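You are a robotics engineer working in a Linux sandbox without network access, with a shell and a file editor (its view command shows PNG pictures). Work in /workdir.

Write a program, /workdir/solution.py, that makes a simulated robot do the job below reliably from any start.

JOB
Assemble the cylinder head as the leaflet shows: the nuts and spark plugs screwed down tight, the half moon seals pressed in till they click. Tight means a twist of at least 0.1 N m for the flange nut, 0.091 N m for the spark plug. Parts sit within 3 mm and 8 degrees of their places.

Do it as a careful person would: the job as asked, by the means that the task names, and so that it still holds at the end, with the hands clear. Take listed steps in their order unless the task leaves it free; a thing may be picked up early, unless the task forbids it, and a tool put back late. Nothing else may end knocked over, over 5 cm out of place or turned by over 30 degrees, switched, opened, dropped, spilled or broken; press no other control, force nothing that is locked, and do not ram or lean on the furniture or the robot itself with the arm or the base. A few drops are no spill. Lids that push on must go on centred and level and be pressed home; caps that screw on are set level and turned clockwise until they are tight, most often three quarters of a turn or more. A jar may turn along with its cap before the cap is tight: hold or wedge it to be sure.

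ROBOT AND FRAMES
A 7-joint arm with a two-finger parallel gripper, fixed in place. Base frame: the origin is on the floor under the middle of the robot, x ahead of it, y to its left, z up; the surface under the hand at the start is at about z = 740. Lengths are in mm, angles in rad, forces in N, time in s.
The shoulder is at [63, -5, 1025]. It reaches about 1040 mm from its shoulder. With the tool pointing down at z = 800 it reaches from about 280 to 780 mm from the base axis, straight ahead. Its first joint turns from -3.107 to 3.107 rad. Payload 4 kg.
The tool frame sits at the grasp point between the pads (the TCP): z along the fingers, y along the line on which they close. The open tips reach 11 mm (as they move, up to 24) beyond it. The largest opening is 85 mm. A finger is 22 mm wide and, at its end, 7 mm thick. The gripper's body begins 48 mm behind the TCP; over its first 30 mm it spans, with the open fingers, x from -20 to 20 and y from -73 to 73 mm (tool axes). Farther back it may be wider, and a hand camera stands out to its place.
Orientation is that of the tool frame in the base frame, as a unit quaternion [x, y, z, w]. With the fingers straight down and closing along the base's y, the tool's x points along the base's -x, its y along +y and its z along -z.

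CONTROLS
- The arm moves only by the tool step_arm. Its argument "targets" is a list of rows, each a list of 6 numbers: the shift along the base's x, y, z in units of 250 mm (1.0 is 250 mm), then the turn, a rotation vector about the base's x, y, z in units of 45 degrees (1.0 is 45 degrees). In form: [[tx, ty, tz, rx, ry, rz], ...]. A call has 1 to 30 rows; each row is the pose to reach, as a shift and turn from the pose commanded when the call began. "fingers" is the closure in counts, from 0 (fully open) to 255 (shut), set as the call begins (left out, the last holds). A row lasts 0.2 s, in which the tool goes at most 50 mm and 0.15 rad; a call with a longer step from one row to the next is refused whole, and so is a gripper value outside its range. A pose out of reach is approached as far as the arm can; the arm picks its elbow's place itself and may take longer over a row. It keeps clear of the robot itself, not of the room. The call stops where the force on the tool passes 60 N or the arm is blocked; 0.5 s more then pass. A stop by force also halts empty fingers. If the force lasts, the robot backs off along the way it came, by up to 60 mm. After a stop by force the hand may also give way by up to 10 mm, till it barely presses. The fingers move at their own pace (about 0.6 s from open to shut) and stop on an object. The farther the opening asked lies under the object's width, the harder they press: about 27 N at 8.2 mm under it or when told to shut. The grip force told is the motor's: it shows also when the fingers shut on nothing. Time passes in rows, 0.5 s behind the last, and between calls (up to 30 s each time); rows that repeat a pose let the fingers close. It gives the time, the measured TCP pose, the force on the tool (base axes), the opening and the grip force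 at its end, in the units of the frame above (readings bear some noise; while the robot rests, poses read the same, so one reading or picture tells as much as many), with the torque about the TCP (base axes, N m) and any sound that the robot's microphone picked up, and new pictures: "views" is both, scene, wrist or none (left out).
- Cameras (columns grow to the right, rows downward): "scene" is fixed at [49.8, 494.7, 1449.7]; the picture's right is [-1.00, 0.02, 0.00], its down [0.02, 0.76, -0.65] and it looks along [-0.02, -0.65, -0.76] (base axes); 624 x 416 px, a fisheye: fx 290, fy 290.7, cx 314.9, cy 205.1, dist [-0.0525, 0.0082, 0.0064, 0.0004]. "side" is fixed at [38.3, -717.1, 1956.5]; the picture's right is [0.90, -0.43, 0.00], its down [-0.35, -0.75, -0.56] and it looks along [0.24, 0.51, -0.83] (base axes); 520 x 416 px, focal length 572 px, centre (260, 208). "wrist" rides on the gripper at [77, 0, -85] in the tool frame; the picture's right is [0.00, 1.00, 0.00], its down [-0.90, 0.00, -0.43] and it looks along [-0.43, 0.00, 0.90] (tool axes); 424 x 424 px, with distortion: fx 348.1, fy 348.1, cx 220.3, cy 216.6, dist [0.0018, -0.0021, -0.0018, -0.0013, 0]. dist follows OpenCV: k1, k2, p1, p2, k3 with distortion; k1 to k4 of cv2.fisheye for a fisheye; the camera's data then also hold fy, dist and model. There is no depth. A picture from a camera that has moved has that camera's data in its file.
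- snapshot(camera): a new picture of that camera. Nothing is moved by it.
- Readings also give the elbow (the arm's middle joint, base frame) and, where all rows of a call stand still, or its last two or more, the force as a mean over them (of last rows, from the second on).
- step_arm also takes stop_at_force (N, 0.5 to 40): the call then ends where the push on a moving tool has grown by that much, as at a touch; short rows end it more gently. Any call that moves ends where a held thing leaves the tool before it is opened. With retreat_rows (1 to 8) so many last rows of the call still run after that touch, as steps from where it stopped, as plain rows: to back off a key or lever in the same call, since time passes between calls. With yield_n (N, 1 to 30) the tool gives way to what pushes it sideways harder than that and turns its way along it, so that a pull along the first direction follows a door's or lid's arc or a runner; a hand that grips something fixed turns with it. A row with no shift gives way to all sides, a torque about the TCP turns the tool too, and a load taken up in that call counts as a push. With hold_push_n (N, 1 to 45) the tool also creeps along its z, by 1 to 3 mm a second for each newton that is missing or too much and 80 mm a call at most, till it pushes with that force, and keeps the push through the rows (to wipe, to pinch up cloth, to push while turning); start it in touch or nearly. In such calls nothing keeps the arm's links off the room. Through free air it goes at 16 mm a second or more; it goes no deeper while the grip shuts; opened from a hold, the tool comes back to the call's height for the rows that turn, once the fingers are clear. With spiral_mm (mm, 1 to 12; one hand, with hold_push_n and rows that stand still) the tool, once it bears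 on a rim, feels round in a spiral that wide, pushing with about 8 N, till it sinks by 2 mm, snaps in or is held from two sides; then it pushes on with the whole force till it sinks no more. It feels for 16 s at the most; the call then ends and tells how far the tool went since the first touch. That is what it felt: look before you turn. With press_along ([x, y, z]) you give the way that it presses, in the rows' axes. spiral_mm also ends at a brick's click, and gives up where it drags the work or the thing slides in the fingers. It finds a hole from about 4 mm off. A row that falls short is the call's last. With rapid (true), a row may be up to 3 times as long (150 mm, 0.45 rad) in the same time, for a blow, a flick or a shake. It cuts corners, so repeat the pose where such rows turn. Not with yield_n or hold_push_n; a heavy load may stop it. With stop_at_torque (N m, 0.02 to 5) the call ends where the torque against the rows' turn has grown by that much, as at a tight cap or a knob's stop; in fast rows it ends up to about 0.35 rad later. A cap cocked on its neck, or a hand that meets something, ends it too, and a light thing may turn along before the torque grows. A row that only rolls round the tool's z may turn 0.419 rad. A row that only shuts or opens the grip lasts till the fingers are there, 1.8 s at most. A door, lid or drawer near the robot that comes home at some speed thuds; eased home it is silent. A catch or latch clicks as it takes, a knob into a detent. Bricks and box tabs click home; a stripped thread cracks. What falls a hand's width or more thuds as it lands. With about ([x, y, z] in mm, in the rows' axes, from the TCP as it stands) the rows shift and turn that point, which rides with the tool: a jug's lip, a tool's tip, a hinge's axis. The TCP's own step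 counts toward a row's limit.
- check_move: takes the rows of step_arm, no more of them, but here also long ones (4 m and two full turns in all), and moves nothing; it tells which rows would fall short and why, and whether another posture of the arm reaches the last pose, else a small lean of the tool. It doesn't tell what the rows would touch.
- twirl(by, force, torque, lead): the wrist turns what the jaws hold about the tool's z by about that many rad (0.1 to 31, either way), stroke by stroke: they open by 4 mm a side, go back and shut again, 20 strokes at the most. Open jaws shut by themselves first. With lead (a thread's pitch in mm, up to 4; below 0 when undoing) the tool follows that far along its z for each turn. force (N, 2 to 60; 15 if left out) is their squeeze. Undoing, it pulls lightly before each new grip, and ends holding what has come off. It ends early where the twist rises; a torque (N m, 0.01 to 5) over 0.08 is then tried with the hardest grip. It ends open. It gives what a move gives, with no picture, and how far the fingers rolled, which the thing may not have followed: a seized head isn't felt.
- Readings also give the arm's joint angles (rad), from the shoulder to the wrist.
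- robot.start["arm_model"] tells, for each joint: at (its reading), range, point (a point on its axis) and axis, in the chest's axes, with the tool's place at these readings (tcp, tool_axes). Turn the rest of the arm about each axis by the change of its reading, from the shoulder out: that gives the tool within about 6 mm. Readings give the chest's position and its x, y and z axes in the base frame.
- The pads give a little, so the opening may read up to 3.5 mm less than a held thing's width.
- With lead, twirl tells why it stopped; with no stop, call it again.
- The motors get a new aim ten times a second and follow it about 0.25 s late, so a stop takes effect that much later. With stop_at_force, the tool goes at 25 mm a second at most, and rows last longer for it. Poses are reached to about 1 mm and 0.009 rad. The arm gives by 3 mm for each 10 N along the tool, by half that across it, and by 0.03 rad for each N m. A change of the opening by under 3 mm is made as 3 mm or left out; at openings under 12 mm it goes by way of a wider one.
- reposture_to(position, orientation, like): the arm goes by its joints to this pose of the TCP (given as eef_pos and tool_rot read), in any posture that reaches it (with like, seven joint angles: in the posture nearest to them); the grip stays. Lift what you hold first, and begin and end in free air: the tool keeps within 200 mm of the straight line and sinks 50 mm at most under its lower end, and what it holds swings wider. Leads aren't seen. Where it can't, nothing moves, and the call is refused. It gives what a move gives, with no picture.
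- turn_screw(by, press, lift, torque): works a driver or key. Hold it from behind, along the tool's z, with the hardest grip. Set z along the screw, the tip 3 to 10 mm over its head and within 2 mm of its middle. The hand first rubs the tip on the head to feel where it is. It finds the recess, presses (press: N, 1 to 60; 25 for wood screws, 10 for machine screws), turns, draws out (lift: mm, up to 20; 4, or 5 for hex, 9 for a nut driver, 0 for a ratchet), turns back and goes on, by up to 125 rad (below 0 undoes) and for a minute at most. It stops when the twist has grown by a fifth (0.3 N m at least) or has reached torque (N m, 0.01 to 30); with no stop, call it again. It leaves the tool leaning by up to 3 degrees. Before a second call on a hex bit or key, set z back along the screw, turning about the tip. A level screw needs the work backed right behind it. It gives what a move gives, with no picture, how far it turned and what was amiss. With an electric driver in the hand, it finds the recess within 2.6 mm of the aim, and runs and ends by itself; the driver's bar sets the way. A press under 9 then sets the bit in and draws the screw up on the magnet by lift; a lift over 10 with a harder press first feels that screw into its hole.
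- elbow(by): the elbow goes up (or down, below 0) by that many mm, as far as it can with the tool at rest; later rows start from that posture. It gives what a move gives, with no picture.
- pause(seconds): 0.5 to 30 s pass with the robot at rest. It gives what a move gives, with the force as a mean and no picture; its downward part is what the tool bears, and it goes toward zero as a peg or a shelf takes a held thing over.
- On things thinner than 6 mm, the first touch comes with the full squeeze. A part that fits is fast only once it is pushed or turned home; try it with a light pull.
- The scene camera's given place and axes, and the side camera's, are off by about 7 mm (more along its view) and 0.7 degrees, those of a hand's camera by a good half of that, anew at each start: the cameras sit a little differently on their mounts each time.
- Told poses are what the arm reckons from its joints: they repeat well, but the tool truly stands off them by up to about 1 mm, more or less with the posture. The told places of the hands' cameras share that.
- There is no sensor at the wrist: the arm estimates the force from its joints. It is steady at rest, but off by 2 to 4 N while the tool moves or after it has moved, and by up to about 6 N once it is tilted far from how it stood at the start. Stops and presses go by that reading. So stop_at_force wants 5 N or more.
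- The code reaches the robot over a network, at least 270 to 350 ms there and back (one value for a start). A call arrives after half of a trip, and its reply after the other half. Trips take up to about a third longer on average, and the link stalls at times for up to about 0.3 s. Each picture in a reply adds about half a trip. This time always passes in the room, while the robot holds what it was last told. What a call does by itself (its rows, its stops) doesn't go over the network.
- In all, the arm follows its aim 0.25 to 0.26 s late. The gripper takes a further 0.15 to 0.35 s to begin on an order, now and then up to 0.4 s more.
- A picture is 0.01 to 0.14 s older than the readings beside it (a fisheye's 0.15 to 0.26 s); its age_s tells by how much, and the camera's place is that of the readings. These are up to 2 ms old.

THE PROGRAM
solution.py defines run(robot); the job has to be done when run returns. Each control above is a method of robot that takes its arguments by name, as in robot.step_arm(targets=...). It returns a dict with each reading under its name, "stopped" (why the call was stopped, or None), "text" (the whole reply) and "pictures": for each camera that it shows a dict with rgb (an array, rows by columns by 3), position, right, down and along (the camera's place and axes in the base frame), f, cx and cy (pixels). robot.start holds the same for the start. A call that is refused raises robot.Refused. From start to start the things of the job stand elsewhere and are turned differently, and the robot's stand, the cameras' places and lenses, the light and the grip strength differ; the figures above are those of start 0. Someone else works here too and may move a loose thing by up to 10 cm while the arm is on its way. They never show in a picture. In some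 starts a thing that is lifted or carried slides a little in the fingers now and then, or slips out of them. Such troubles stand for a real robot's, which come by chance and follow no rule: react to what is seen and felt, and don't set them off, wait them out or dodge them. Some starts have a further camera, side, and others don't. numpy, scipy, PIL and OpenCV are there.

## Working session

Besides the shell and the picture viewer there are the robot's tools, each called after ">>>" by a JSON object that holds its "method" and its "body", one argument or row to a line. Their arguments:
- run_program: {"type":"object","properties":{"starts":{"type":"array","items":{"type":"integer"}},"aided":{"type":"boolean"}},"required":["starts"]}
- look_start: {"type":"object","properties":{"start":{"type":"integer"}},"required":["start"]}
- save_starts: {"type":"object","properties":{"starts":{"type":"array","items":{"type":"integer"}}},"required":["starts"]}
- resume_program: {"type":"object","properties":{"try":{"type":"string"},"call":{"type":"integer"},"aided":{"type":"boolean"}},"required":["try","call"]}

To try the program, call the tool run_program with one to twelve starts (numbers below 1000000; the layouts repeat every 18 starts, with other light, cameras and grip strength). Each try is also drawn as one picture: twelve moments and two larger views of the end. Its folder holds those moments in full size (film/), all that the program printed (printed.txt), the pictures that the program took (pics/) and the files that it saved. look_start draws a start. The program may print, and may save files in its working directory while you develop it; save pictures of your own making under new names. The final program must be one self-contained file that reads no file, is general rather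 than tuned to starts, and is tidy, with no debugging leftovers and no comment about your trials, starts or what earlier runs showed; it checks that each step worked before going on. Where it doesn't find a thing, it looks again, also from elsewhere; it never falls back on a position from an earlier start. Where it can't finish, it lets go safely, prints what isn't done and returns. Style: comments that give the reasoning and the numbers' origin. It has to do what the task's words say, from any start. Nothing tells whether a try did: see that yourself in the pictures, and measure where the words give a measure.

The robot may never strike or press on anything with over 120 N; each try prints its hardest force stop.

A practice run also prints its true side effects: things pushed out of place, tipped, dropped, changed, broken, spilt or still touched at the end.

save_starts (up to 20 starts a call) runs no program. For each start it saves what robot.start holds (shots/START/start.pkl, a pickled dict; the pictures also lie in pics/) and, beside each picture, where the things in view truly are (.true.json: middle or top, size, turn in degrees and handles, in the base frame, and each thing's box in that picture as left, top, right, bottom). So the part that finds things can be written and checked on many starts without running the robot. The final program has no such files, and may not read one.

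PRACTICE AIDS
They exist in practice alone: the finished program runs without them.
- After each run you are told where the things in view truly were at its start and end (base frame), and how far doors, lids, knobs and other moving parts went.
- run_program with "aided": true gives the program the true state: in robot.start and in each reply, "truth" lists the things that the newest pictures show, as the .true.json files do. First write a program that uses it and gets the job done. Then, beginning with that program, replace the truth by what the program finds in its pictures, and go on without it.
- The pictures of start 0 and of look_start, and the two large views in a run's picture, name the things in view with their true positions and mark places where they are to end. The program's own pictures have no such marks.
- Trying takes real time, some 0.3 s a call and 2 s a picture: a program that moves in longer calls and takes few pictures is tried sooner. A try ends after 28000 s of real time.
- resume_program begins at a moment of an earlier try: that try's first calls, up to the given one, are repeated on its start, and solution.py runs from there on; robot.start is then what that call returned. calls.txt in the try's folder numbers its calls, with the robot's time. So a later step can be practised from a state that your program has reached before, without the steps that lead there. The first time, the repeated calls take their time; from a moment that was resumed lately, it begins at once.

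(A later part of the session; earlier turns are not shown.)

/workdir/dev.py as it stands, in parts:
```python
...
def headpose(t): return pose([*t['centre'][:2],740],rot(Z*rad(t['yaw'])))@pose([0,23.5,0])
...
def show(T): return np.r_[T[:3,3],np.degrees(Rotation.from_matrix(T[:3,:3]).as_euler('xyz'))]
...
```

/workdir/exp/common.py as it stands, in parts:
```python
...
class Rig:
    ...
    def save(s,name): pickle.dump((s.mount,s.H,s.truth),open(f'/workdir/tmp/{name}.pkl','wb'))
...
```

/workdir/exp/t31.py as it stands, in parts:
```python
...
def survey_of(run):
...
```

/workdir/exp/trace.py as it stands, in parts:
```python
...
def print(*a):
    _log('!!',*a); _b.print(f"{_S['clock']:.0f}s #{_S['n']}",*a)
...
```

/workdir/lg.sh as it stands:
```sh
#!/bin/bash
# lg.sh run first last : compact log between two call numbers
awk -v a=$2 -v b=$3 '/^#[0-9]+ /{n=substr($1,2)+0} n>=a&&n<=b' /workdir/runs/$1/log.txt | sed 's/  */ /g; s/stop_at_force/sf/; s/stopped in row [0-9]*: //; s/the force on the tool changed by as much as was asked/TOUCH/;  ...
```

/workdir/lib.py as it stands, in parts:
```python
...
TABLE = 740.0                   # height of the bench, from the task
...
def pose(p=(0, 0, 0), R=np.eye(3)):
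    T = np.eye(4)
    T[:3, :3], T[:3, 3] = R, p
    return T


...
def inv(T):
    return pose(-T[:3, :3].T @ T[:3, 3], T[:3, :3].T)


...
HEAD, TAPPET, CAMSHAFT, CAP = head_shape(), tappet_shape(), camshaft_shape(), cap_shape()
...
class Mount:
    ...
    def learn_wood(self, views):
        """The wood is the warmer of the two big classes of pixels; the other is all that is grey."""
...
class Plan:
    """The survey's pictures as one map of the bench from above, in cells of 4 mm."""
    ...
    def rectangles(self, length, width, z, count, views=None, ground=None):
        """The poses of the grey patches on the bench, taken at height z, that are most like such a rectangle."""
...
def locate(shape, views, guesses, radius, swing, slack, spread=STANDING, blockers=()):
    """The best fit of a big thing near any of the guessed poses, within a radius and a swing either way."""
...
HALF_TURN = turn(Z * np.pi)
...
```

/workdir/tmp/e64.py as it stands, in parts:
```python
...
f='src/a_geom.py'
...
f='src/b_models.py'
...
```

>>> {"method": "run_program", "body": {
  "starts": [24,27,28,29,30,31],
  "aided": true
}}

```text
start 24: the program ran to its end; ended at 1904 s after 301 calls; force stops 0; side effects: none; picture: runs/037_start24/film.png
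truly, at the start (base frame, mm): cylinder head middle [486.0, 321.0, 803.0], turned -45.0 degrees; bucket tappet middle [191.0, 537.0, 761.0], turned -45.0 degrees; bucket tappet middle [221.0, 504.0, 761.0], turned -145.0 degrees; bucket tappet middle [237.0, 583.0, 761.0], turned -45.0 degrees; bucket tappet middle [278.0, 548.0, 761.0], turned 56.0 degrees; camshaft middle [626.0, 152.0, 781.0], turned 45.0 degrees; cam bearing cap middle [837.0, 119.0, 754.0], turned -126.0 degrees; cam bearing cap middle [791.0, 160.0, 758.0], turned 137.0 degrees; flange nut middle [629.0, 82.0, 754.0], turned -54.0 degrees; flange nut middle [599.0, -56.0, 745.0], turned -34.0 degrees; flange nut middle [469.0, 55.0, 745.0], turned -19.0 degrees; flange nut middle [752.0, 81.0, 754.0], turned -2.0 degrees; spark plug middle [138.0, 484.0, 782.0], turned -45.0 degrees; spark plug middle [187.0, 435.0, 782.0], turned -45.0 degrees; half moon seal middle [338.0, 717.0, 749.0], turned 164.0 degrees; half moon seal middle [150.0, 383.0, 749.0], turned 64.0 degrees
truly, at the end (base frame, mm): cylinder head middle [486.0, 321.0, 803.0], turned -45.0 degrees; bucket tappet middle [576.0, 264.0, 813.0], turned -166.0 degrees; bucket tappet middle [471.0, 371.0, 813.0], turned 76.0 degrees; bucket tappet middle [536.0, 304.0, 813.0], turned -157.0 degrees; bucket tappet middle [431.0, 411.0, 813.0], turned 122.0 degrees; camshaft middle [503.0, 338.0, 838.0], turned 135.0 degrees; cam bearing cap middle [556.0, 284.0, 847.0], turned 134.0 degrees; cam bearing cap middle [451.0, 390.0, 847.0], turned 135.0 degrees; flange nut middle [433.0, 373.0, 862.0], turned -34.0 degrees; flange nut middle [469.0, 408.0, 862.0], turned -33.0 degrees; flange nut middle [538.0, 266.0, 862.0],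 turned -32.0 degrees; flange nut middle [574.0, 301.0, 862.0], turned -34.0 degrees; spark plug middle [400.0, 320.0, 827.0], turned -75.0 degrees; spark plug middle [484.0, 234.0, 827.0], turned -107.0 degrees; half moon seal middle [397.0, 445.0, 830.0], turned 134.0 degrees; half moon seal middle [609.0, 230.0, 830.0], turned -45.0 degrees
1901s #300 The cylinder head is assembled.
1904s #301 end

start 27: the program ran to its end; ended at 1927 s after 310 calls; force stops 0; side effects: none; picture: runs/037_start27/film.png
truly, at the start (base frame, mm): cylinder head middle [443.0, 21.0, 803.0], turned -88.0 degrees; bucket tappet middle [407.0, 336.0, 761.0], turned 93.0 degrees; bucket tappet middle [417.0, 293.0, 761.0], turned -91.0 degrees; bucket tappet middle [486.0, 348.0, 761.0], turned -102.0 degrees; bucket tappet middle [482.0, 292.0, 761.0], turned -91.0 degrees; camshaft middle [450.0, -235.0, 781.0], turned 0.0 degrees; cam bearing cap middle [307.0, 45.0, 749.0], turned -53.0 degrees; cam bearing cap middle [570.0, -457.0, 749.0], turned -142.0 degrees; flange nut middle [426.0, -311.0, 754.0], turned 111.0 degrees; flange nut middle [356.0, -176.0, 745.0], turned -174.0 degrees; flange nut middle [502.0, -450.0, 745.0], turned -123.0 degrees; flange nut middle [280.0, -259.0, 745.0], turned -137.0 degrees; spark plug middle [343.0, 364.0, 782.0], turned -91.0 degrees; spark plug middle [342.0, 294.0, 782.0], turned -91.0 degrees; half moon seal middle [561.0, 108.0, 749.0], turned -144.0 degrees; half moon seal middle [376.0, 229.0, 749.0], turned 134.0 degrees
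truly, at the end (base frame, mm): cylinder head middle [443.0, 21.0, 803.0], turned -88.0 degrees; bucket tappet middle [469.0, -25.0, 813.0], turned -34.0 degrees; bucket tappet middle [463.0, 125.0, 813.0], turned -66.0 degrees; bucket tappet middle [472.0, -81.0, 813.0], turned 131.0 degrees; bucket tappet middle [465.0, 69.0, 813.0], turned -31.0 degrees; camshaft middle [467.0, 23.0, 838.0], turned 92.0 degrees; cam bearing cap middle [464.0, 97.0, 847.0], turned -87.0 degrees; cam bearing cap middle [470.0, -53.0, 847.0], turned 93.0 degrees; flange nut middle [439.0, 96.0, 862.0], turned 166.0 degrees; flange nut middle [445.0, -54.0, 862.0], turned -136.0 degrees; flange nut middle [489.0, 98.0, 862.0], turned -76.0 degrees; flange nut middle [495.0, -52.0, 862.0], turned -76.0 degrees; spark plug middle [384.0, -42.0, 827.0], turned -136.0 degrees; spark plug middle [379.0, 78.0, 827.0], turned -147.0 degrees; half moon seal middle [474.0, -129.0, 830.0], turned 93.0 degrees; half moon seal middle [460.0, 173.0, 830.0], turned -88.0 degrees
1149s #191 Trying again: the flange nut slipped out of the jaws.
1924s #309 The cylinder head is assembled.
1927s #310 end

start 28: the program ran to its end; ended at 1938 s after 301 calls; force stops 0; side effects: none; picture: runs/037_start28/film.png
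truly, at the start (base frame, mm): cylinder head middle [464.0, 230.0, 803.0], turned -49.0 degrees; bucket tappet middle [256.0, 477.0, 761.0], turned -51.0 degrees; bucket tappet middle [300.0, 422.0, 761.0], turned -51.0 degrees; bucket tappet middle [307.0, 518.0, 761.0], turned -51.0 degrees; bucket tappet middle [351.0, 463.0, 761.0], turned -51.0 degrees; camshaft middle [696.0, 81.0, 781.0], turned 45.0 degrees; cam bearing cap middle [544.0, 25.0, 749.0], turned 115.0 degrees; cam bearing cap middle [885.0, 130.0, 749.0], turned 45.0 degrees; flange nut middle [750.0, 6.0, 754.0], turned 104.0 degrees; flange nut middle [680.0, -24.0, 754.0], turned 84.0 degrees; flange nut middle [652.0, -138.0, 745.0], turned -30.0 degrees; flange nut middle [729.0, -149.0, 745.0], turned 23.0 degrees; spark plug middle [198.0, 430.0, 782.0], turned -51.0 degrees; spark plug middle [242.0, 375.0, 782.0], turned -51.0 degrees; half moon seal middle [390.0, 547.0, 758.0], turned -107.0 degrees; half moon seal middle [362.0, 599.0, 758.0], turned -10.0 degrees
truly, at the end (base frame, mm): cylinder head middle [464.0, 230.0, 803.0], turned -49.0 degrees; bucket tappet middle [551.0, 168.0, 813.0], turned -166.0 degrees; bucket tappet middle [452.0, 281.0, 813.0], turned -165.0 degrees; bucket tappet middle [513.0, 211.0, 813.0], turned -169.0 degrees; camshaft middle [482.0, 246.0, 838.0], turned 131.0 degrees; cam bearing cap middle [433.0, 303.0, 847.0], turned 131.0 degrees; cam bearing cap middle [532.0, 190.0, 847.0], turned -49.0 degrees; flange nut middle [452.0, 319.0, 862.0], turned 83.0 degrees; flange nut middle [414.0, 286.0, 862.0], turned 85.0 degrees; flange nut middle [513.0, 173.0, 862.0], turned -34.0 degrees; flange nut middle [551.0, 206.0, 862.0], turned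 23.0 degrees; spark plug middle [457.0, 144.0, 827.0], turned -109.0 degrees; spark plug middle [378.0, 234.0, 827.0], turned -79.0 degrees; half moon seal middle [582.0, 132.0, 830.0], turned -49.0 degrees; half moon seal middle [383.0, 359.0, 830.0], turned -49.0 degrees; camshaft board middle [735.0, 42.0, 760.0], turned -45.0 degrees
1935s #300 The cylinder head is assembled.
1937s #301 end

start 29: the program ran to its end; ended at 1866 s after 289 calls; force stops 0; side effects: none; picture: runs/037_start29/film.png
truly, at the start (base frame, mm): cylinder head middle [403.0, 346.0, 803.0], turned -45.0 degrees; bucket tappet middle [164.0, 567.0, 761.0], turned -55.0 degrees; bucket tappet middle [205.0, 510.0, 761.0], turned -55.0 degrees; bucket tappet middle [217.0, 605.0, 761.0], turned -55.0 degrees; bucket tappet middle [234.0, 547.0, 761.0], turned -31.0 degrees; camshaft middle [590.0, 187.0, 781.0], turned 45.0 degrees; cam bearing cap middle [290.0, 257.0, 749.0], turned -39.0 degrees; cam bearing cap middle [749.0, -2.0, 749.0], turned 53.0 degrees; flange nut middle [659.0, 178.0, 754.0], turned 160.0 degrees; flange nut middle [545.0, -5.0, 745.0], turned 78.0 degrees; flange nut middle [690.0, -38.0, 745.0], turned 102.0 degrees; flange nut middle [567.0, 375.0, 745.0], turned -170.0 degrees; spark plug middle [103.0, 524.0, 782.0], turned -55.0 degrees; spark plug middle [144.0, 467.0, 782.0], turned -55.0 degrees; half moon seal middle [234.0, 460.0, 752.0], turned -143.0 degrees; half moon seal middle [170.0, 343.0, 749.0], turned -131.0 degrees
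truly, at the end (base frame, mm): cylinder head middle [403.0, 346.0, 803.0], turned -45.0 degrees; bucket tappet middle [453.0, 330.0, 813.0], turned -176.0 degrees; bucket tappet middle [387.0, 397.0, 813.0], turned 0.0 degrees; bucket tappet middle [493.0, 291.0, 813.0], turned -172.0 degrees; bucket tappet middle [347.0, 437.0, 813.0], turned 35.0 degrees; camshaft middle [420.0, 363.0, 838.0], turned 135.0 degrees; cam bearing cap middle [367.0, 416.0, 847.0], turned 135.0 degrees; cam bearing cap middle [473.0, 311.0, 847.0], turned -45.0 degrees; flange nut middle [349.0, 399.0, 862.0], turned -152.0 degrees; flange nut middle [491.0, 328.0, 862.0], turned 27.0 degrees; flange nut middle [385.0, 434.0, 862.0], turned 148.0 degrees; flange nut middle [455.0, 293.0, 862.0], turned 148.0 degrees; spark plug middle [317.0, 345.0, 827.0], turned -105.0 degrees; spark plug middle [402.0, 260.0, 827.0], turned -74.0 degrees; half moon seal middle [527.0, 257.0, 830.0], turned 135.0 degrees; half moon seal middle [313.0, 470.0, 830.0], turned 135.0 degrees
1863s #288 The cylinder head is assembled.
1865s #289 end

start 30: the program ran to its end; ended at 1881 s after 297 calls; force stops 0; side effects: none; picture: runs/037_start30/film.png
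truly, at the start (base frame, mm): cylinder head middle [341.0, 354.0, 803.0], turned -45.0 degrees; bucket tappet middle [86.0, 573.0, 761.0], turned -47.0 degrees; bucket tappet middle [145.0, 529.0, 761.0], turned 7.0 degrees; bucket tappet middle [133.0, 617.0, 761.0], turned -47.0 degrees; bucket tappet middle [181.0, 566.0, 761.0], turned -47.0 degrees; camshaft middle [520.0, 187.0, 781.0], turned 45.0 degrees; cam bearing cap middle [585.0, -13.0, 749.0], turned -119.0 degrees; cam bearing cap middle [632.0, 67.0, 755.0], turned -130.0 degrees; flange nut middle [567.0, 110.0, 754.0], turned -145.0 degrees; flange nut middle [546.0, -54.0, 745.0], turned -25.0 degrees; flange nut middle [522.0, 374.0, 745.0], turned -109.0 degrees; flange nut middle [449.0, 16.0, 745.0], turned -89.0 degrees; spark plug middle [32.0, 521.0, 782.0], turned -47.0 degrees; spark plug middle [80.0, 470.0, 782.0], turned -47.0 degrees; half moon seal middle [217.0, 708.0, 750.0], turned -25.0 degrees; half moon seal middle [158.0, 346.0, 749.0], turned -121.0 degrees
truly, at the end (base frame, mm): cylinder head middle [341.0, 354.0, 803.0], turned -45.0 degrees; bucket tappet middle [324.0, 403.0, 813.0], turned 6.0 degrees; bucket tappet middle [391.0, 338.0, 813.0], turned 64.0 degrees; bucket tappet middle [284.0, 443.0, 813.0], turned 10.0 degrees; bucket tappet middle [431.0, 299.0, 813.0], turned -165.0 degrees; camshaft middle [357.0, 371.0, 838.0], turned 135.0 degrees; cam bearing cap middle [411.0, 318.0, 847.0], turned -45.0 degrees; cam bearing cap middle [304.0, 424.0, 847.0], turned -44.0 degrees; flange nut middle [322.0, 441.0, 862.0], turned -93.0 degrees; flange nut middle [287.0, 406.0, 862.0], turned 28.0 degrees; flange nut middle [393.0, 300.0, 862.0], turned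 -150.0 degrees; flange nut middle [429.0, 336.0, 862.0], turned -93.0 degrees; spark plug middle [255.0, 352.0, 827.0], turned -75.0 degrees; spark plug middle [340.0, 267.0, 827.0], turned -74.0 degrees; half moon seal middle [250.0, 477.0, 830.0], turned -45.0 degrees; half moon seal middle [465.0, 265.0, 830.0], turned 136.0 degrees
1100s #184 The flange nut is not home yet.
1878s #296 The cylinder head is assembled.
1881s #297 end

start 31: the program ran to its end; ended at 1991 s after 325 calls; force stops 0; side effects: none; picture: runs/037_start31/film.png
truly, at the start (base frame, mm): cylinder head middle [437.0, -59.0, 803.0], turned -85.0 degrees; bucket tappet middle [411.0, 291.0, 761.0], turned -95.0 degrees; bucket tappet middle [404.0, 221.0, 761.0], turned -95.0 degrees; bucket tappet middle [454.0, 283.0, 761.0], turned 5.0 degrees; bucket tappet middle [469.0, 215.0, 761.0], turned -95.0 degrees; camshaft middle [450.0, -285.0, 781.0], turned 0.0 degrees; cam bearing cap middle [496.0, -506.0, 749.0], turned 109.0 degrees; cam bearing cap middle [392.0, -369.0, 758.0], turned 93.0 degrees; flange nut middle [450.0, -350.0, 754.0], turned -120.0 degrees; flange nut middle [595.0, -463.0, 745.0], turned 7.0 degrees; flange nut middle [551.0, -351.0, 754.0], turned 6.0 degrees; flange nut middle [280.0, -349.0, 745.0], turned 161.0 degrees; spark plug middle [336.0, 297.0, 782.0], turned -95.0 degrees; spark plug middle [329.0, 228.0, 782.0], turned -95.0 degrees; half moon seal middle [514.0, 141.0, 749.0], turned -157.0 degrees; half moon seal middle [489.0, 351.0, 749.0], turned -160.0 degrees
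truly, at the end (base frame, mm): cylinder head middle [437.0, -59.0, 803.0], turned -85.0 degrees; bucket tappet middle [465.0, -104.0, 813.0], turned 139.0 degrees; bucket tappet middle [452.0, 46.0, 813.0], turned -34.0 degrees; bucket tappet middle [457.0, -10.0, 813.0], turned -112.0 degrees; bucket tappet middle [469.0, -160.0, 813.0], turned 152.0 degrees; camshaft middle [461.0, -57.0, 838.0], turned 95.0 degrees; cam bearing cap middle [467.0, -132.0, 847.0], turned 95.0 degrees; cam bearing cap middle [454.0, 18.0, 847.0], turned 95.0 degrees; flange nut middle [479.0, 20.0, 862.0], turned -137.0 degrees; flange nut middle [430.0, 16.0, 862.0], turned 47.0 degrees; flange nut middle [442.0, -134.0, 862.0], turned -14.0 degrees; flange nut middle [492.0, -130.0, 862.0], turned 168.0 degrees; spark plug middle [370.0, -4.0, 827.0], turned -145.0 degrees; spark plug middle [380.0, -124.0, 827.0], turned -175.0 degrees; half moon seal middle [473.0, -208.0, 830.0], turned 95.0 degrees; half moon seal middle [448.0, 93.0, 830.0], turned 95.0 degrees
45s #14 Trying again: the cylinder head is not in sight.
88s #29 Trying again: the cylinder head is not in sight.
1988s #324 The cylinder head is assembled.
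1990s #325 end
```

```bash
cd /workdir; grep -a "examine.*tappet" runs/037_start28/log.txt | cut -c1-200; ./lg.sh 037_start30 172 200 230; ./lg.sh 037_start31 1 46 130 | grep -v "^ "; cat > tmp/q3.py <<'EOF'
import sys; sys.path.insert(0,'exp')
from t31 import *
run='037_start31'
V,tr=survey_of(run); m=V[0].mount; print(len(V))
H=headpose([t for t in tr if t['name']=='cylinder head'][0]); print(show(H))
for a,b in ((0,6),(0,12),(12,18),(12,24),(24,30)):
    m.learn_wood(V[a:a+6]); plan=Plan(V[a:b]); print(a,b,m.wood)
    for T in plan.rectangles(316,150,TABLE+70,3):
        for side in (np.eye(4),HALF_TURN):
            G=T@side@pose(Y*23.5); f=locate(HEAD,plan.views,[G],30,0.15,4)
            if f: print('   ',show(inv(H)@G)[[0,1,5]],show(inv(H)@f.T)[[0,1,5]],round(f.match,2),f.seen)
import PIL.Image
PIL.Image.fromarray(np.vstack([np.hstack([v.rgb for v in V[k:k+3]]) for k in (0,3)])).save('tmp/a.png')
EOF
./py tmp/q3.py
```

```text
   examine (0.1s cpu): tappet [-0.1  0.4  0.   1.   0.2  0.1] 0 TRUE d=[ 0.   0.7 -0. ] yaw 17.0 tilt 0
   examine (0.0s cpu): tappet [ 0.2  0.1  0.   0.1  0.3 -0. ] 0 TRUE d=[ 0.6  0.1 -0.2] yaw -165.0 tilt 0
   examine (0.0s cpu): tappet [ 0.1 -0.3  0.  -0.1  0.2 -0.1] 0 TRUE d=[ 0.2  0.3 -0.1] yaw -169.0 tilt 0
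   examine (0.1s cpu): tappet [ 0.3  0.2  0.   0.5 -0.4 -0.1] 0 TRUE d=[ 1.  -0.3  0. ] yaw -166.0 tilt 0
#172 901s jaws<pick 1 {'fingers': 252} [114.6 117.4 4.4] F [-0.3 1. 0.9] w 12.8 PIC
 in_hand: [-0.1 -0.1 -0.4 0.2 -0.8 -0.1] m0.82 TRUE d=[0.3 0.6 0.5] yaw -109.0 tilt 1
#173 903s pick 3 [114.2 118.2 34.] F [-0.6 0.8 -0.4] w 12.8 
#174 907s go<carry_to<set_in 13 [75. -26.2 148.9] F [0.7 2. 1.4] w 12.8 PIC
 in_hand: [-0.3 -0.2 -0.2 0.2 -1.1 -0.2] m0.67 TRUE d=[0.1 0.2 -0.1] yaw -134.0 tilt 1
 fit fit_head cylinder head n1 d=[-0.3 -0.1 -0. -0. -0. -0.] m0.59 seen184
#175 909s set_in 4 {'sf': 12} [75. -25.1 137.3] F [-0.9 -0.9 1.7] w 12.8 
#176 911s set_in 5 {'sf': 6} [74.7 -25.6 128.4] F [-0.3 0.9 1.9] w 12.8 TOUCH
#177 918s set_in 3 {'hold_push_n': 8, 'spiral_mm': 3, 'press_along': [0, 0, -1]} [74.7 -25.6 128.1] F [0.9 -0.2 1.7] w 12.8 mean force: [-0.42, -0.48, 9.39] the tool went since the first touch: [-0.3, -0.4, -0.3] it sank and bears
#178 981s screw_down<fasten twirl {'by': 31.0, 'lead': 1.25, 'torque': 0.15000000000000002} [74.9 -25. 121.8] F [0.6 0.1 -0.5] w 20.0 mean force: [0.65, -0.24, -1.01] fingers rolled: 15.882 strokes: 6
#179 1054s screw_down<fasten twirl {'by': 25.109809888623413, 'lead': 1.25, 'torque': 0.15000000000000002} [74.1 -25.5 117.9] F [0.8 1.5 -0.6] w 20.0 mean force: [2.03, 0.46, -0.66] fingers rolled: 15.708 strokes: 6
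#180 1085s screw_down<fasten twirl {'by': 5.497444430643903, 'lead': 1.25, 'torque': 0.15000000000000002} [75. -25.5 117.3] F [2. 0.6 -0.4] w 20.0 mean force: [1.73, -1.1, -0.49] fingers rolled: 5.498 strokes: 3
#181 1086s screw_down<fasten 4 [74.9 -25.8 163.] F [0.7 0.4 -0.8] w 20.0 
#182 1092s go<look<measure_head 21 [59.3 -29.2 222.9] F [-0.4 0.4 -1.1] w 85.2 
#183 1096s go<look<measure_head 17 [48.4 -32.5 259.8] F [0.1 1.2 0.1] w 85.2 PIC
#184 1100s go<look<measure_head 17 [82.7 1.9 259.4] F [-1.8 2.1 -1.1] w 85.2 PIC
 fit fit_head cylinder head n2 d=[-0.6 -0.1 -0. -0. 0. -0.] m0.71 seen673
 measure_head: [356.7 371.2 740. -0. 0. -44.6] TRUE d=[0.8 -0.4 0.5] yaw -45.0 tilt 0
 examine: flange nut [0.3 -0.1 0. -0.4 -0.9 35.4] 0 TRUE d=[0.4 -0.7 0.6] yaw -99.0 tilt 0
!! The flange nut is not home yet.
#185 1103s go<reach_for<screw_down 4 {'fingers': 177} [75.3 -24.9 165.2] F [0.5 0.5 0.4] w 26.4 PIC
 fit reach_for flange nut n1 d=[0.4 -0.5 0.1 -0.3 0.3 -0.7] m0.66 seen125
#186 1106s reach_for<screw_down<fasten 10 {'sf': 8} [74.8 -25. 119.9] F [-0.2 1.6 1.3] w 26.4 
#187 1119s screw_down<fasten twirl {'by': 14.384505214694524, 'lead': 1.25, 'torque': 0.125} [75.7 -25.1 119.7] F [-0.6 1.2 1.5] w 20.0 mean force: [0.51, 1.47, 1.55] fingers rolled: 0.559 strokes: 2 stopped: the twist at the wris
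#188 1131s screw_down<fasten twirl {'by': 0.5, 'lead': 1.25, 'torque': 0.2} [75.6 -25.1 119.7] F [0.3 0.1 -0.4] w 20.0 mean force: [0.35, -0.19, -0.39] fingers rolled: 0.035 strokes: 2 stopped: the twist at the wrist rose to the t
#189 1132s screw_down<fasten 3 [75.3 -24.7 164.3] F [0.5 1.6 1.2] w 20.0 
#190 1135s go<look<measure_head 4 [78.3 1.7 259.9] F [0.1 0.7 -0.2] w 84.8 PIC
#191 1138s go<look<measure_head 13 [22.2 -19.4 251.3] F [0.8 1.9 0.5] w 84.8 PIC
 fit fit_head cylinder head n2 d=[0.3 -0.1 -0.1 -0. 0. 0.] m0.70 seen664
 measure_head: [356.8 370.8 739.9 -0. 0. -44.6] TRUE d=[0.6 -0.1 0.6] yaw -45.0 tilt 0
 examine: flange nut [0.1 -0.1 0.1 -0.1 -0.4 45.2] 0 TRUE d=[0.2 -0.4 0.6] yaw -150.0 tilt 0
#192 1143s go<look<look_closely 13 [303. -176.4 73.2] F [-0.2 0.1 0.5] w 84.8 PIC
#193 1146s go<look<look_closely 13 [316.2 -185.8 74.7] F [-0.9 0.6 -0.2] w 84.8 PIC
 review: was flange nut [449.1 16.2 746.2 4.7 3.3 59.8] m0.56 TRUE d=[-0.1 -0.2 -1.2] yaw -89.0 tilt 0 
 now flange nut [448.3 16.7 745.5 0. 0. 60.] m0.72 TRUE d=[0.7 -0.7 -0.5] yaw -89.0 tilt 0
 direct: (array([0. , -0. , 22.5, 180. , 0. , -60.]), 26)
#194 1149s go<reach_for<pick 2 {'fingers': 177} [313.8 -189.2 49.6] F [1.9 0.2 0.9] w 26.0 PIC
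 fit reach_for flange nut n1 d=[0.1 0. 0. 0.2 0.2 0.7] m0.73 seen125
#195 1152s reach_for<pick 9 {'sf': 8} [312.9 -187.5 3.1] F [1.4 1.6 1.9] w 26.0 
#196 1153s jaws<pick 1 {'fingers': 252} [313.2 -187.5 4.3] F [0.8 0.8 2.3] w 13.2 PIC
 in_hand: [-0.1 -0.1 0.2 0.1 0.3 -0.2] m0.85 TRUE d=[0.9 -0.5 0.5] yaw -88.0 tilt 1
#197 1155s pick 3 [313.5 -188. 33.] F [0.4 0.4 -0.7] w 13.2 
#198 1160s go<carry_to<set_in 20 [75.2 25.4 148.9] F [-0.3 1.7 0.7] w 13.2 PIC
 in_hand: [-0.1 -0.2 0.2 0.2 -0.6 -0.3] m0.72 TRUE d=[0.9 -0.1 0.8] yaw -74.0 tilt 1
 fit fit_head cylinder head n1 d=[0.1 0.3 -0.1 -0. 0. -0.1] m0.63 seen180
#199 1162s set_in 4 {'sf': 12} [75. 25.7 136.8] F [-1.3 1. -0.1] w 13.2 
#200 1164s set_in 4 {'sf': 6} [75.4 25.2 127.9] F [0.4 1.6 1.7] w 13.2 TOUCH
#1 1s unwind<survey<insist 1 [405.2 217.7 1102.2] F [0. 0.1 0.1] w 85.1
#2 9s unwind<survey<insist reposture_to {'position': [483.1742277788136, 266.3148004595404, 1110.0], 'like': [0.5617045342572623, 
#3 13s look_from_above<sweep<survey 12 [60.4 432.6 1068.7] F [0.3 -0.3 0.] w 85.1 PIC
#4 16s look_from_above<sweep<survey 8 [315.9 348.1 1068.6] F [-1.3 -0.1 -0.1] w 85.1 PIC
#5 18s look_from_above<sweep<survey 8 [471.4 132.4 1069.1] F [-1.5 0.5 0.3] w 85.1 PIC
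#6 21s look_from_above<sweep<survey 8 [471.1 -135. 1068.2] F [-1.8 0.5 0.2] w 85.1 PIC
#7 24s look_from_above<sweep<survey 8 [312.7 -349.5 1068.7] F [-1.8 0.2 -1.4] w 85.1 PIC
#8 26s look_from_above<sweep<survey 8 [58.7 -432.1 1068.2] F [0.5 0.5 -0.8] w 85.1 PIC
#9 31s look_from_above<sweep<survey 7 [266.1 -567.9 1064.5] F [-1.1 0.7 -0.7] w 85.1 PIC
#10 33s look_from_above<sweep<survey 8 [507.2 -404. 1065.2] F [-1.8 1.5 -1.2] w 85.1 PIC
#11 36s look_from_above<sweep<survey 8 [644.7 -146.7 1064.] F [-0.8 0.9 0.1] w 85.1 PIC
#12 39s look_from_above<sweep<survey 8 [644.9 144.3 1064.8] F [-1.2 -0.2 -0.6] w 85.1 PIC
#13 42s look_from_above<sweep<survey 8 [509.5 403.3 1064.4] F [-0.1 0.3 0.5] w 85.1 PIC
#14 45s look_from_above<sweep<survey 8 [267.5 566.3 1064.5] F [-1.1 0. -0.5] w 85.1 PIC
!! Trying again: the cylinder head is not in sight.
#15 48s insist 1 [267.6 566.3 1064.5] F [-1.1 0.1 -0.4] w 85.1
#16 49s unwind<survey<insist 2 [267.4 566. 1099.8] F [-1.4 -0.3 -0.7] w 85.1 
#17 51s unwind<survey<insist reposture_to {'position': [330.1511529340699, 420.73549240394823, 1110.0], 'like': [0.999999999999999
#18 54s look_from_above<sweep<survey 8 [60.7 432. 1068.5] F [-0.4 -0.8 0.7] w 85.1 PIC
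#19 56s look_from_above<sweep<survey 8 [315.2 348.6 1068.3] F [-1.5 0.7 -0.1] w 85.1 PIC
#20 59s look_from_above<sweep<survey 8 [471.9 132.2 1068.6] F [-1.3 0.8 -0.3] w 85.1 PIC
#21 62s look_from_above<sweep<survey 8 [470.1 -134. 1068.9] F [-1.1 1.4 -0.4] w 85.1 PIC
#22 65s look_from_above<sweep<survey 8 [313.3 -350.4 1068.9] F [-0.6 2.4 0.2] w 85.1 PIC
#23 68s look_from_above<sweep<survey 8 [58.2 -432.1 1068.3] F [0.5 0.8 0.1] w 85.1 PIC
#24 73s look_from_above<sweep<survey 7 [264.6 -567.1 1064.2] F [-1.1 -0.3 0.5] w 85.1 PIC
#25 76s look_from_above<sweep<survey 8 [508.7 -404.6 1065.1] F [-1.9 0.9 0.] w 85.1 PIC
#26 79s look_from_above<sweep<survey 8 [644.8 -146.4 1064.2] F [0.1 0.7 -0.2] w 85.1 PIC
#27 82s look_from_above<sweep<survey 8 [645.7 144.6 1064.2] F [-1.2 0. 0.1] w 85.1 PIC
#28 85s look_from_above<sweep<survey 8 [508.9 402.7 1065.] F [-0.2 0.1 1.] w 85.1 PIC
#29 88s look_from_above<sweep<survey 8 [266.9 566. 1064.6] F [-2.2 -1.6 0.] w 85.1 PIC
!! Trying again: the cylinder head is not in sight.
#30 90s insist 1 [267.3 565.9 1064.5] F [-2.3 -1.7 0.] w 85.1
#31 92s unwind<survey<insist 2 [267.6 565.5 1099.9] F [-1.5 -0.1 0.6] w 85.1 
#32 94s unwind<survey<insist reposture_to {'position': [330.1511529340699, 420.73549240394823, 1110.0], 'like': [0.999999999999999
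#33 97s look_from_above<sweep<survey 8 [61.7 431.8 1068.] F [1.4 0.5 -0.8] w 85.1 PIC
#34 100s look_from_above<sweep<survey 8 [315.1 348.6 1068.2] F [-1.4 -0.5 -0.1] w 85.1 PIC
#35 102s look_from_above<sweep<survey 8 [471.4 133.4 1069.1] F [-0.8 1.8 0.4] w 85.1 PIC
#36 105s look_from_above<sweep<survey 8 [470. -135. 1068.5] F [-0.4 1.3 0.1] w 85.1 PIC
#37 108s look_from_above<sweep<survey 8 [313.4 -350.6 1068.4] F [-0.7 1.1 -0.7] w 85.1 PIC
#38 110s look_from_above<sweep<survey 8 [58.5 -432.1 1068.2] F [-0.9 0.6 0.6] w 85.1 PIC
#39 115s look_from_above<sweep<survey 7 [265.8 -566.6 1064.9] F [-1.2 0.2 -0.4] w 85.1 PIC
#40 118s look_from_above<sweep<survey 8 [507.6 -404.7 1064.6] F [-0.8 1.1 -0.1] w 85.1 PIC
#41 120s look_from_above<sweep<survey 8 [645.4 -146.9 1064.4] F [-0.8 0.7 0.4] w 85.1 PIC
#42 123s look_from_above<sweep<survey 8 [645. 144.7 1064.8] F [-1.5 -0.2 0.4] w 85.1 PIC
#43 126s look_from_above<sweep<survey 8 [509.2 402.8 1064.7] F [-1. -1.1 -0.1] w 85.1 PIC
#44 128s look_from_above<sweep<survey 8 [266.9 566.6 1064.3] F [0.7 -0.2 0.8] w 85.1 PIC
#45 132s look_from_above<sweep<survey 7 [499.1 480.2 1063.6] F [-1.4 0.2 -0.3] w 85.1 PIC
#46 136s look_from_above<sweep<survey 9 [672.2 219.4 1063.8] F [-0.5 1.1 0.2] w 85.1 PIC
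45
[460.41 -56.95 740.     0.     0.   -85.  ]
0 6 [0.53 0.18 5.  ]
    [ -2.38 -39.77 180.  ] [   0.38  -10.26 -172.65] 0.19 1032
    [-2.38  7.23 -0.  ] [1.19 1.29 0.52] 0.41 958
    [ 75.27 -46.65 175.  ] [ 80.31 -58.38 177.88] 0.18 1138
    [79.37  0.17 -5.  ] [56.04  1.45 -0.46] 0.21 1069
    [-76.15 -33.4  175.  ] [-73.58 -57.17 175.37] 0.17 952
    [-72.06  13.42  -5.  ] [-54.73   1.54   0.05] 0.23 995
0 12 [0.53 0.18 5.  ]
    [ -2.38 -39.77 180.  ] [   0.76   -9.66 -172.56] 0.18 1405
    [-2.38  7.23 -0.  ] [2.64 1.46 0.6 ] 0.44 1411
    [ 39.46 301.89 170.  ] [ 29.01 314.44 177.06] 0.18 791
    [ 47.62 348.17 -10.  ] [ 28.4  324.85  -2.77] 0.16 836
    [-119.83  315.82  180.  ] [-113.62  320.71 -179.47] 0.2 792
    [-119.83  362.82   -0.  ] [-120.47  333.28   -7.18] 0.2 845
12 18 [0.53 0.18 4.99]
    [ -2.38 -39.77 180.  ] [   0.39  -10.89 -172.65] 0.19 1043
    [-2.38  7.23 -0.  ] [1.32 1.09 0.55] 0.41 964
    [ 75.27 -46.65 175.  ] [ 78.29 -17.71 168.01] 0.16 1112
    [79.37  0.17 -5.  ] [56.71  1.52 -0.19] 0.21 1070
    [-76.15 -33.4  175.  ] [-73.23 -57.38 177.77] 0.17 958
    [-72.06  13.42  -5.  ] [-54.42   1.36   0.17] 0.24 1006
12 24 [0.53 0.18 4.99]
    [ -2.38 -39.77 180.  ] [   1.59  -10.6  -172.31] 0.19 1412
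    [-2.38  7.23 -0.  ] [2.6  1.41 0.61] 0.45 1401
    [ 34.78 294.27 170.  ] [ 24.05 301.09 171.8 ] 0.18 831
    [ 42.94 340.55 -10.  ] [ 29.45 317.11  -5.66] 0.19 850
    [-122.23  311.93  175.  ] [-115.2   324.1   179.12] 0.21 799
    [-118.13  358.75   -5.  ] [-119.55  329.29   -7.5 ] 0.22 860
24 30 [0.53 0.18 5.01]
    [ -2.38 -39.77 180.  ] [   0.54  -10.92 -172.65] 0.19 1037
    [-2.38  7.23 -0.  ] [1.29 1.02 0.53] 0.4 961
    [ 75.27 -46.65 175.  ] [ 80.35 -64.43 177.75] 0.16 1147
    [79.37  0.17 -5.  ] [56.39  1.14 -0.29] 0.21 1064
    [-76.15 -33.4  175.  ] [-74.35 -57.19 177.42] 0.16 958
    [-72.06  13.42  -5.  ] [-61.75   1.52   0.14] 0.23 1004
```

```bash
cd /workdir && ls && wc -l src/*.py && grep -n "match" src/e_scene.py | head -50
```

```text
__pycache__
arm0.py
base.py
build.py
crops.py
dev.py
ed.py
exp
fithead.py
fitlib.py
fitparts.py
hands.py
lg.sh
lib.py
mosaic.py
ov.py
ov.txt
pics
py
runs
shots
solution.py
src
src_bak_0100
src_bak_0345
src_v1
src_v2
start0
t1.py
t10.py
t11.py
t12.py
t13.py
t2.py
t3.py
t4.py
t5.py
t6.py
t7.py
t8.py
t9.py
tmp
viz.py
where.py
   156 src/a_geom.py
   199 src/b_models.py
   229 src/c_vision.py
   141 src/d_arm.py
   506 src/e_scene.py
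   300 src/f_plan.py
   527 src/g_job.py
     8 src/z_run.py
  2066 total
123:    return max(fits, key=lambda fit: fit.match * min(fit.seen, 100), default=None)
134:    return fit.T if fit and fit.match > 0.45 else None
147:    fit, mount.T = max(tries, key=lambda found: found[0].match)
154:# A part's merit is the share of its edges that were found, times how well its colour matched.
189:        found = [Thing(LEAFLET, fit.T, fit.match * min(1, fit.seen / 40)) for fit in fits if fit]
208:        found = [Thing(CAMSHAFT, fit.T, fit.match * min(1, fit.seen / 180))] if fit else []
233:                    self.furniture.append(Thing(shape, fit.T, fit.match))
285:        edges = fit.match * min(1, fit.seen / (180 if shape is CAMSHAFT else 30))       # a few edge points prove little
391:        T = fit.T if fit and fit.match > 0.45 else self.puzzle_out(CAMSHAFT, views, part.at).T
393:                   for roll in rad(range(0, 360, 30))), key=lambda fit: fit.match)
394:        return Thing(CAMSHAFT, fit.T, fit.match) if fit.match > 0.4 else None
428:        fit = max(fits, key=lambda fit: fit.match - 0.01 * abs(fit.T[2, 3] - TABLE - seat[2, 3]))
439:        if in_line and fit.match - 0.5 * np.mean(showing) > SURE and T[2, 3] > seat[2, 3] - 4:
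```

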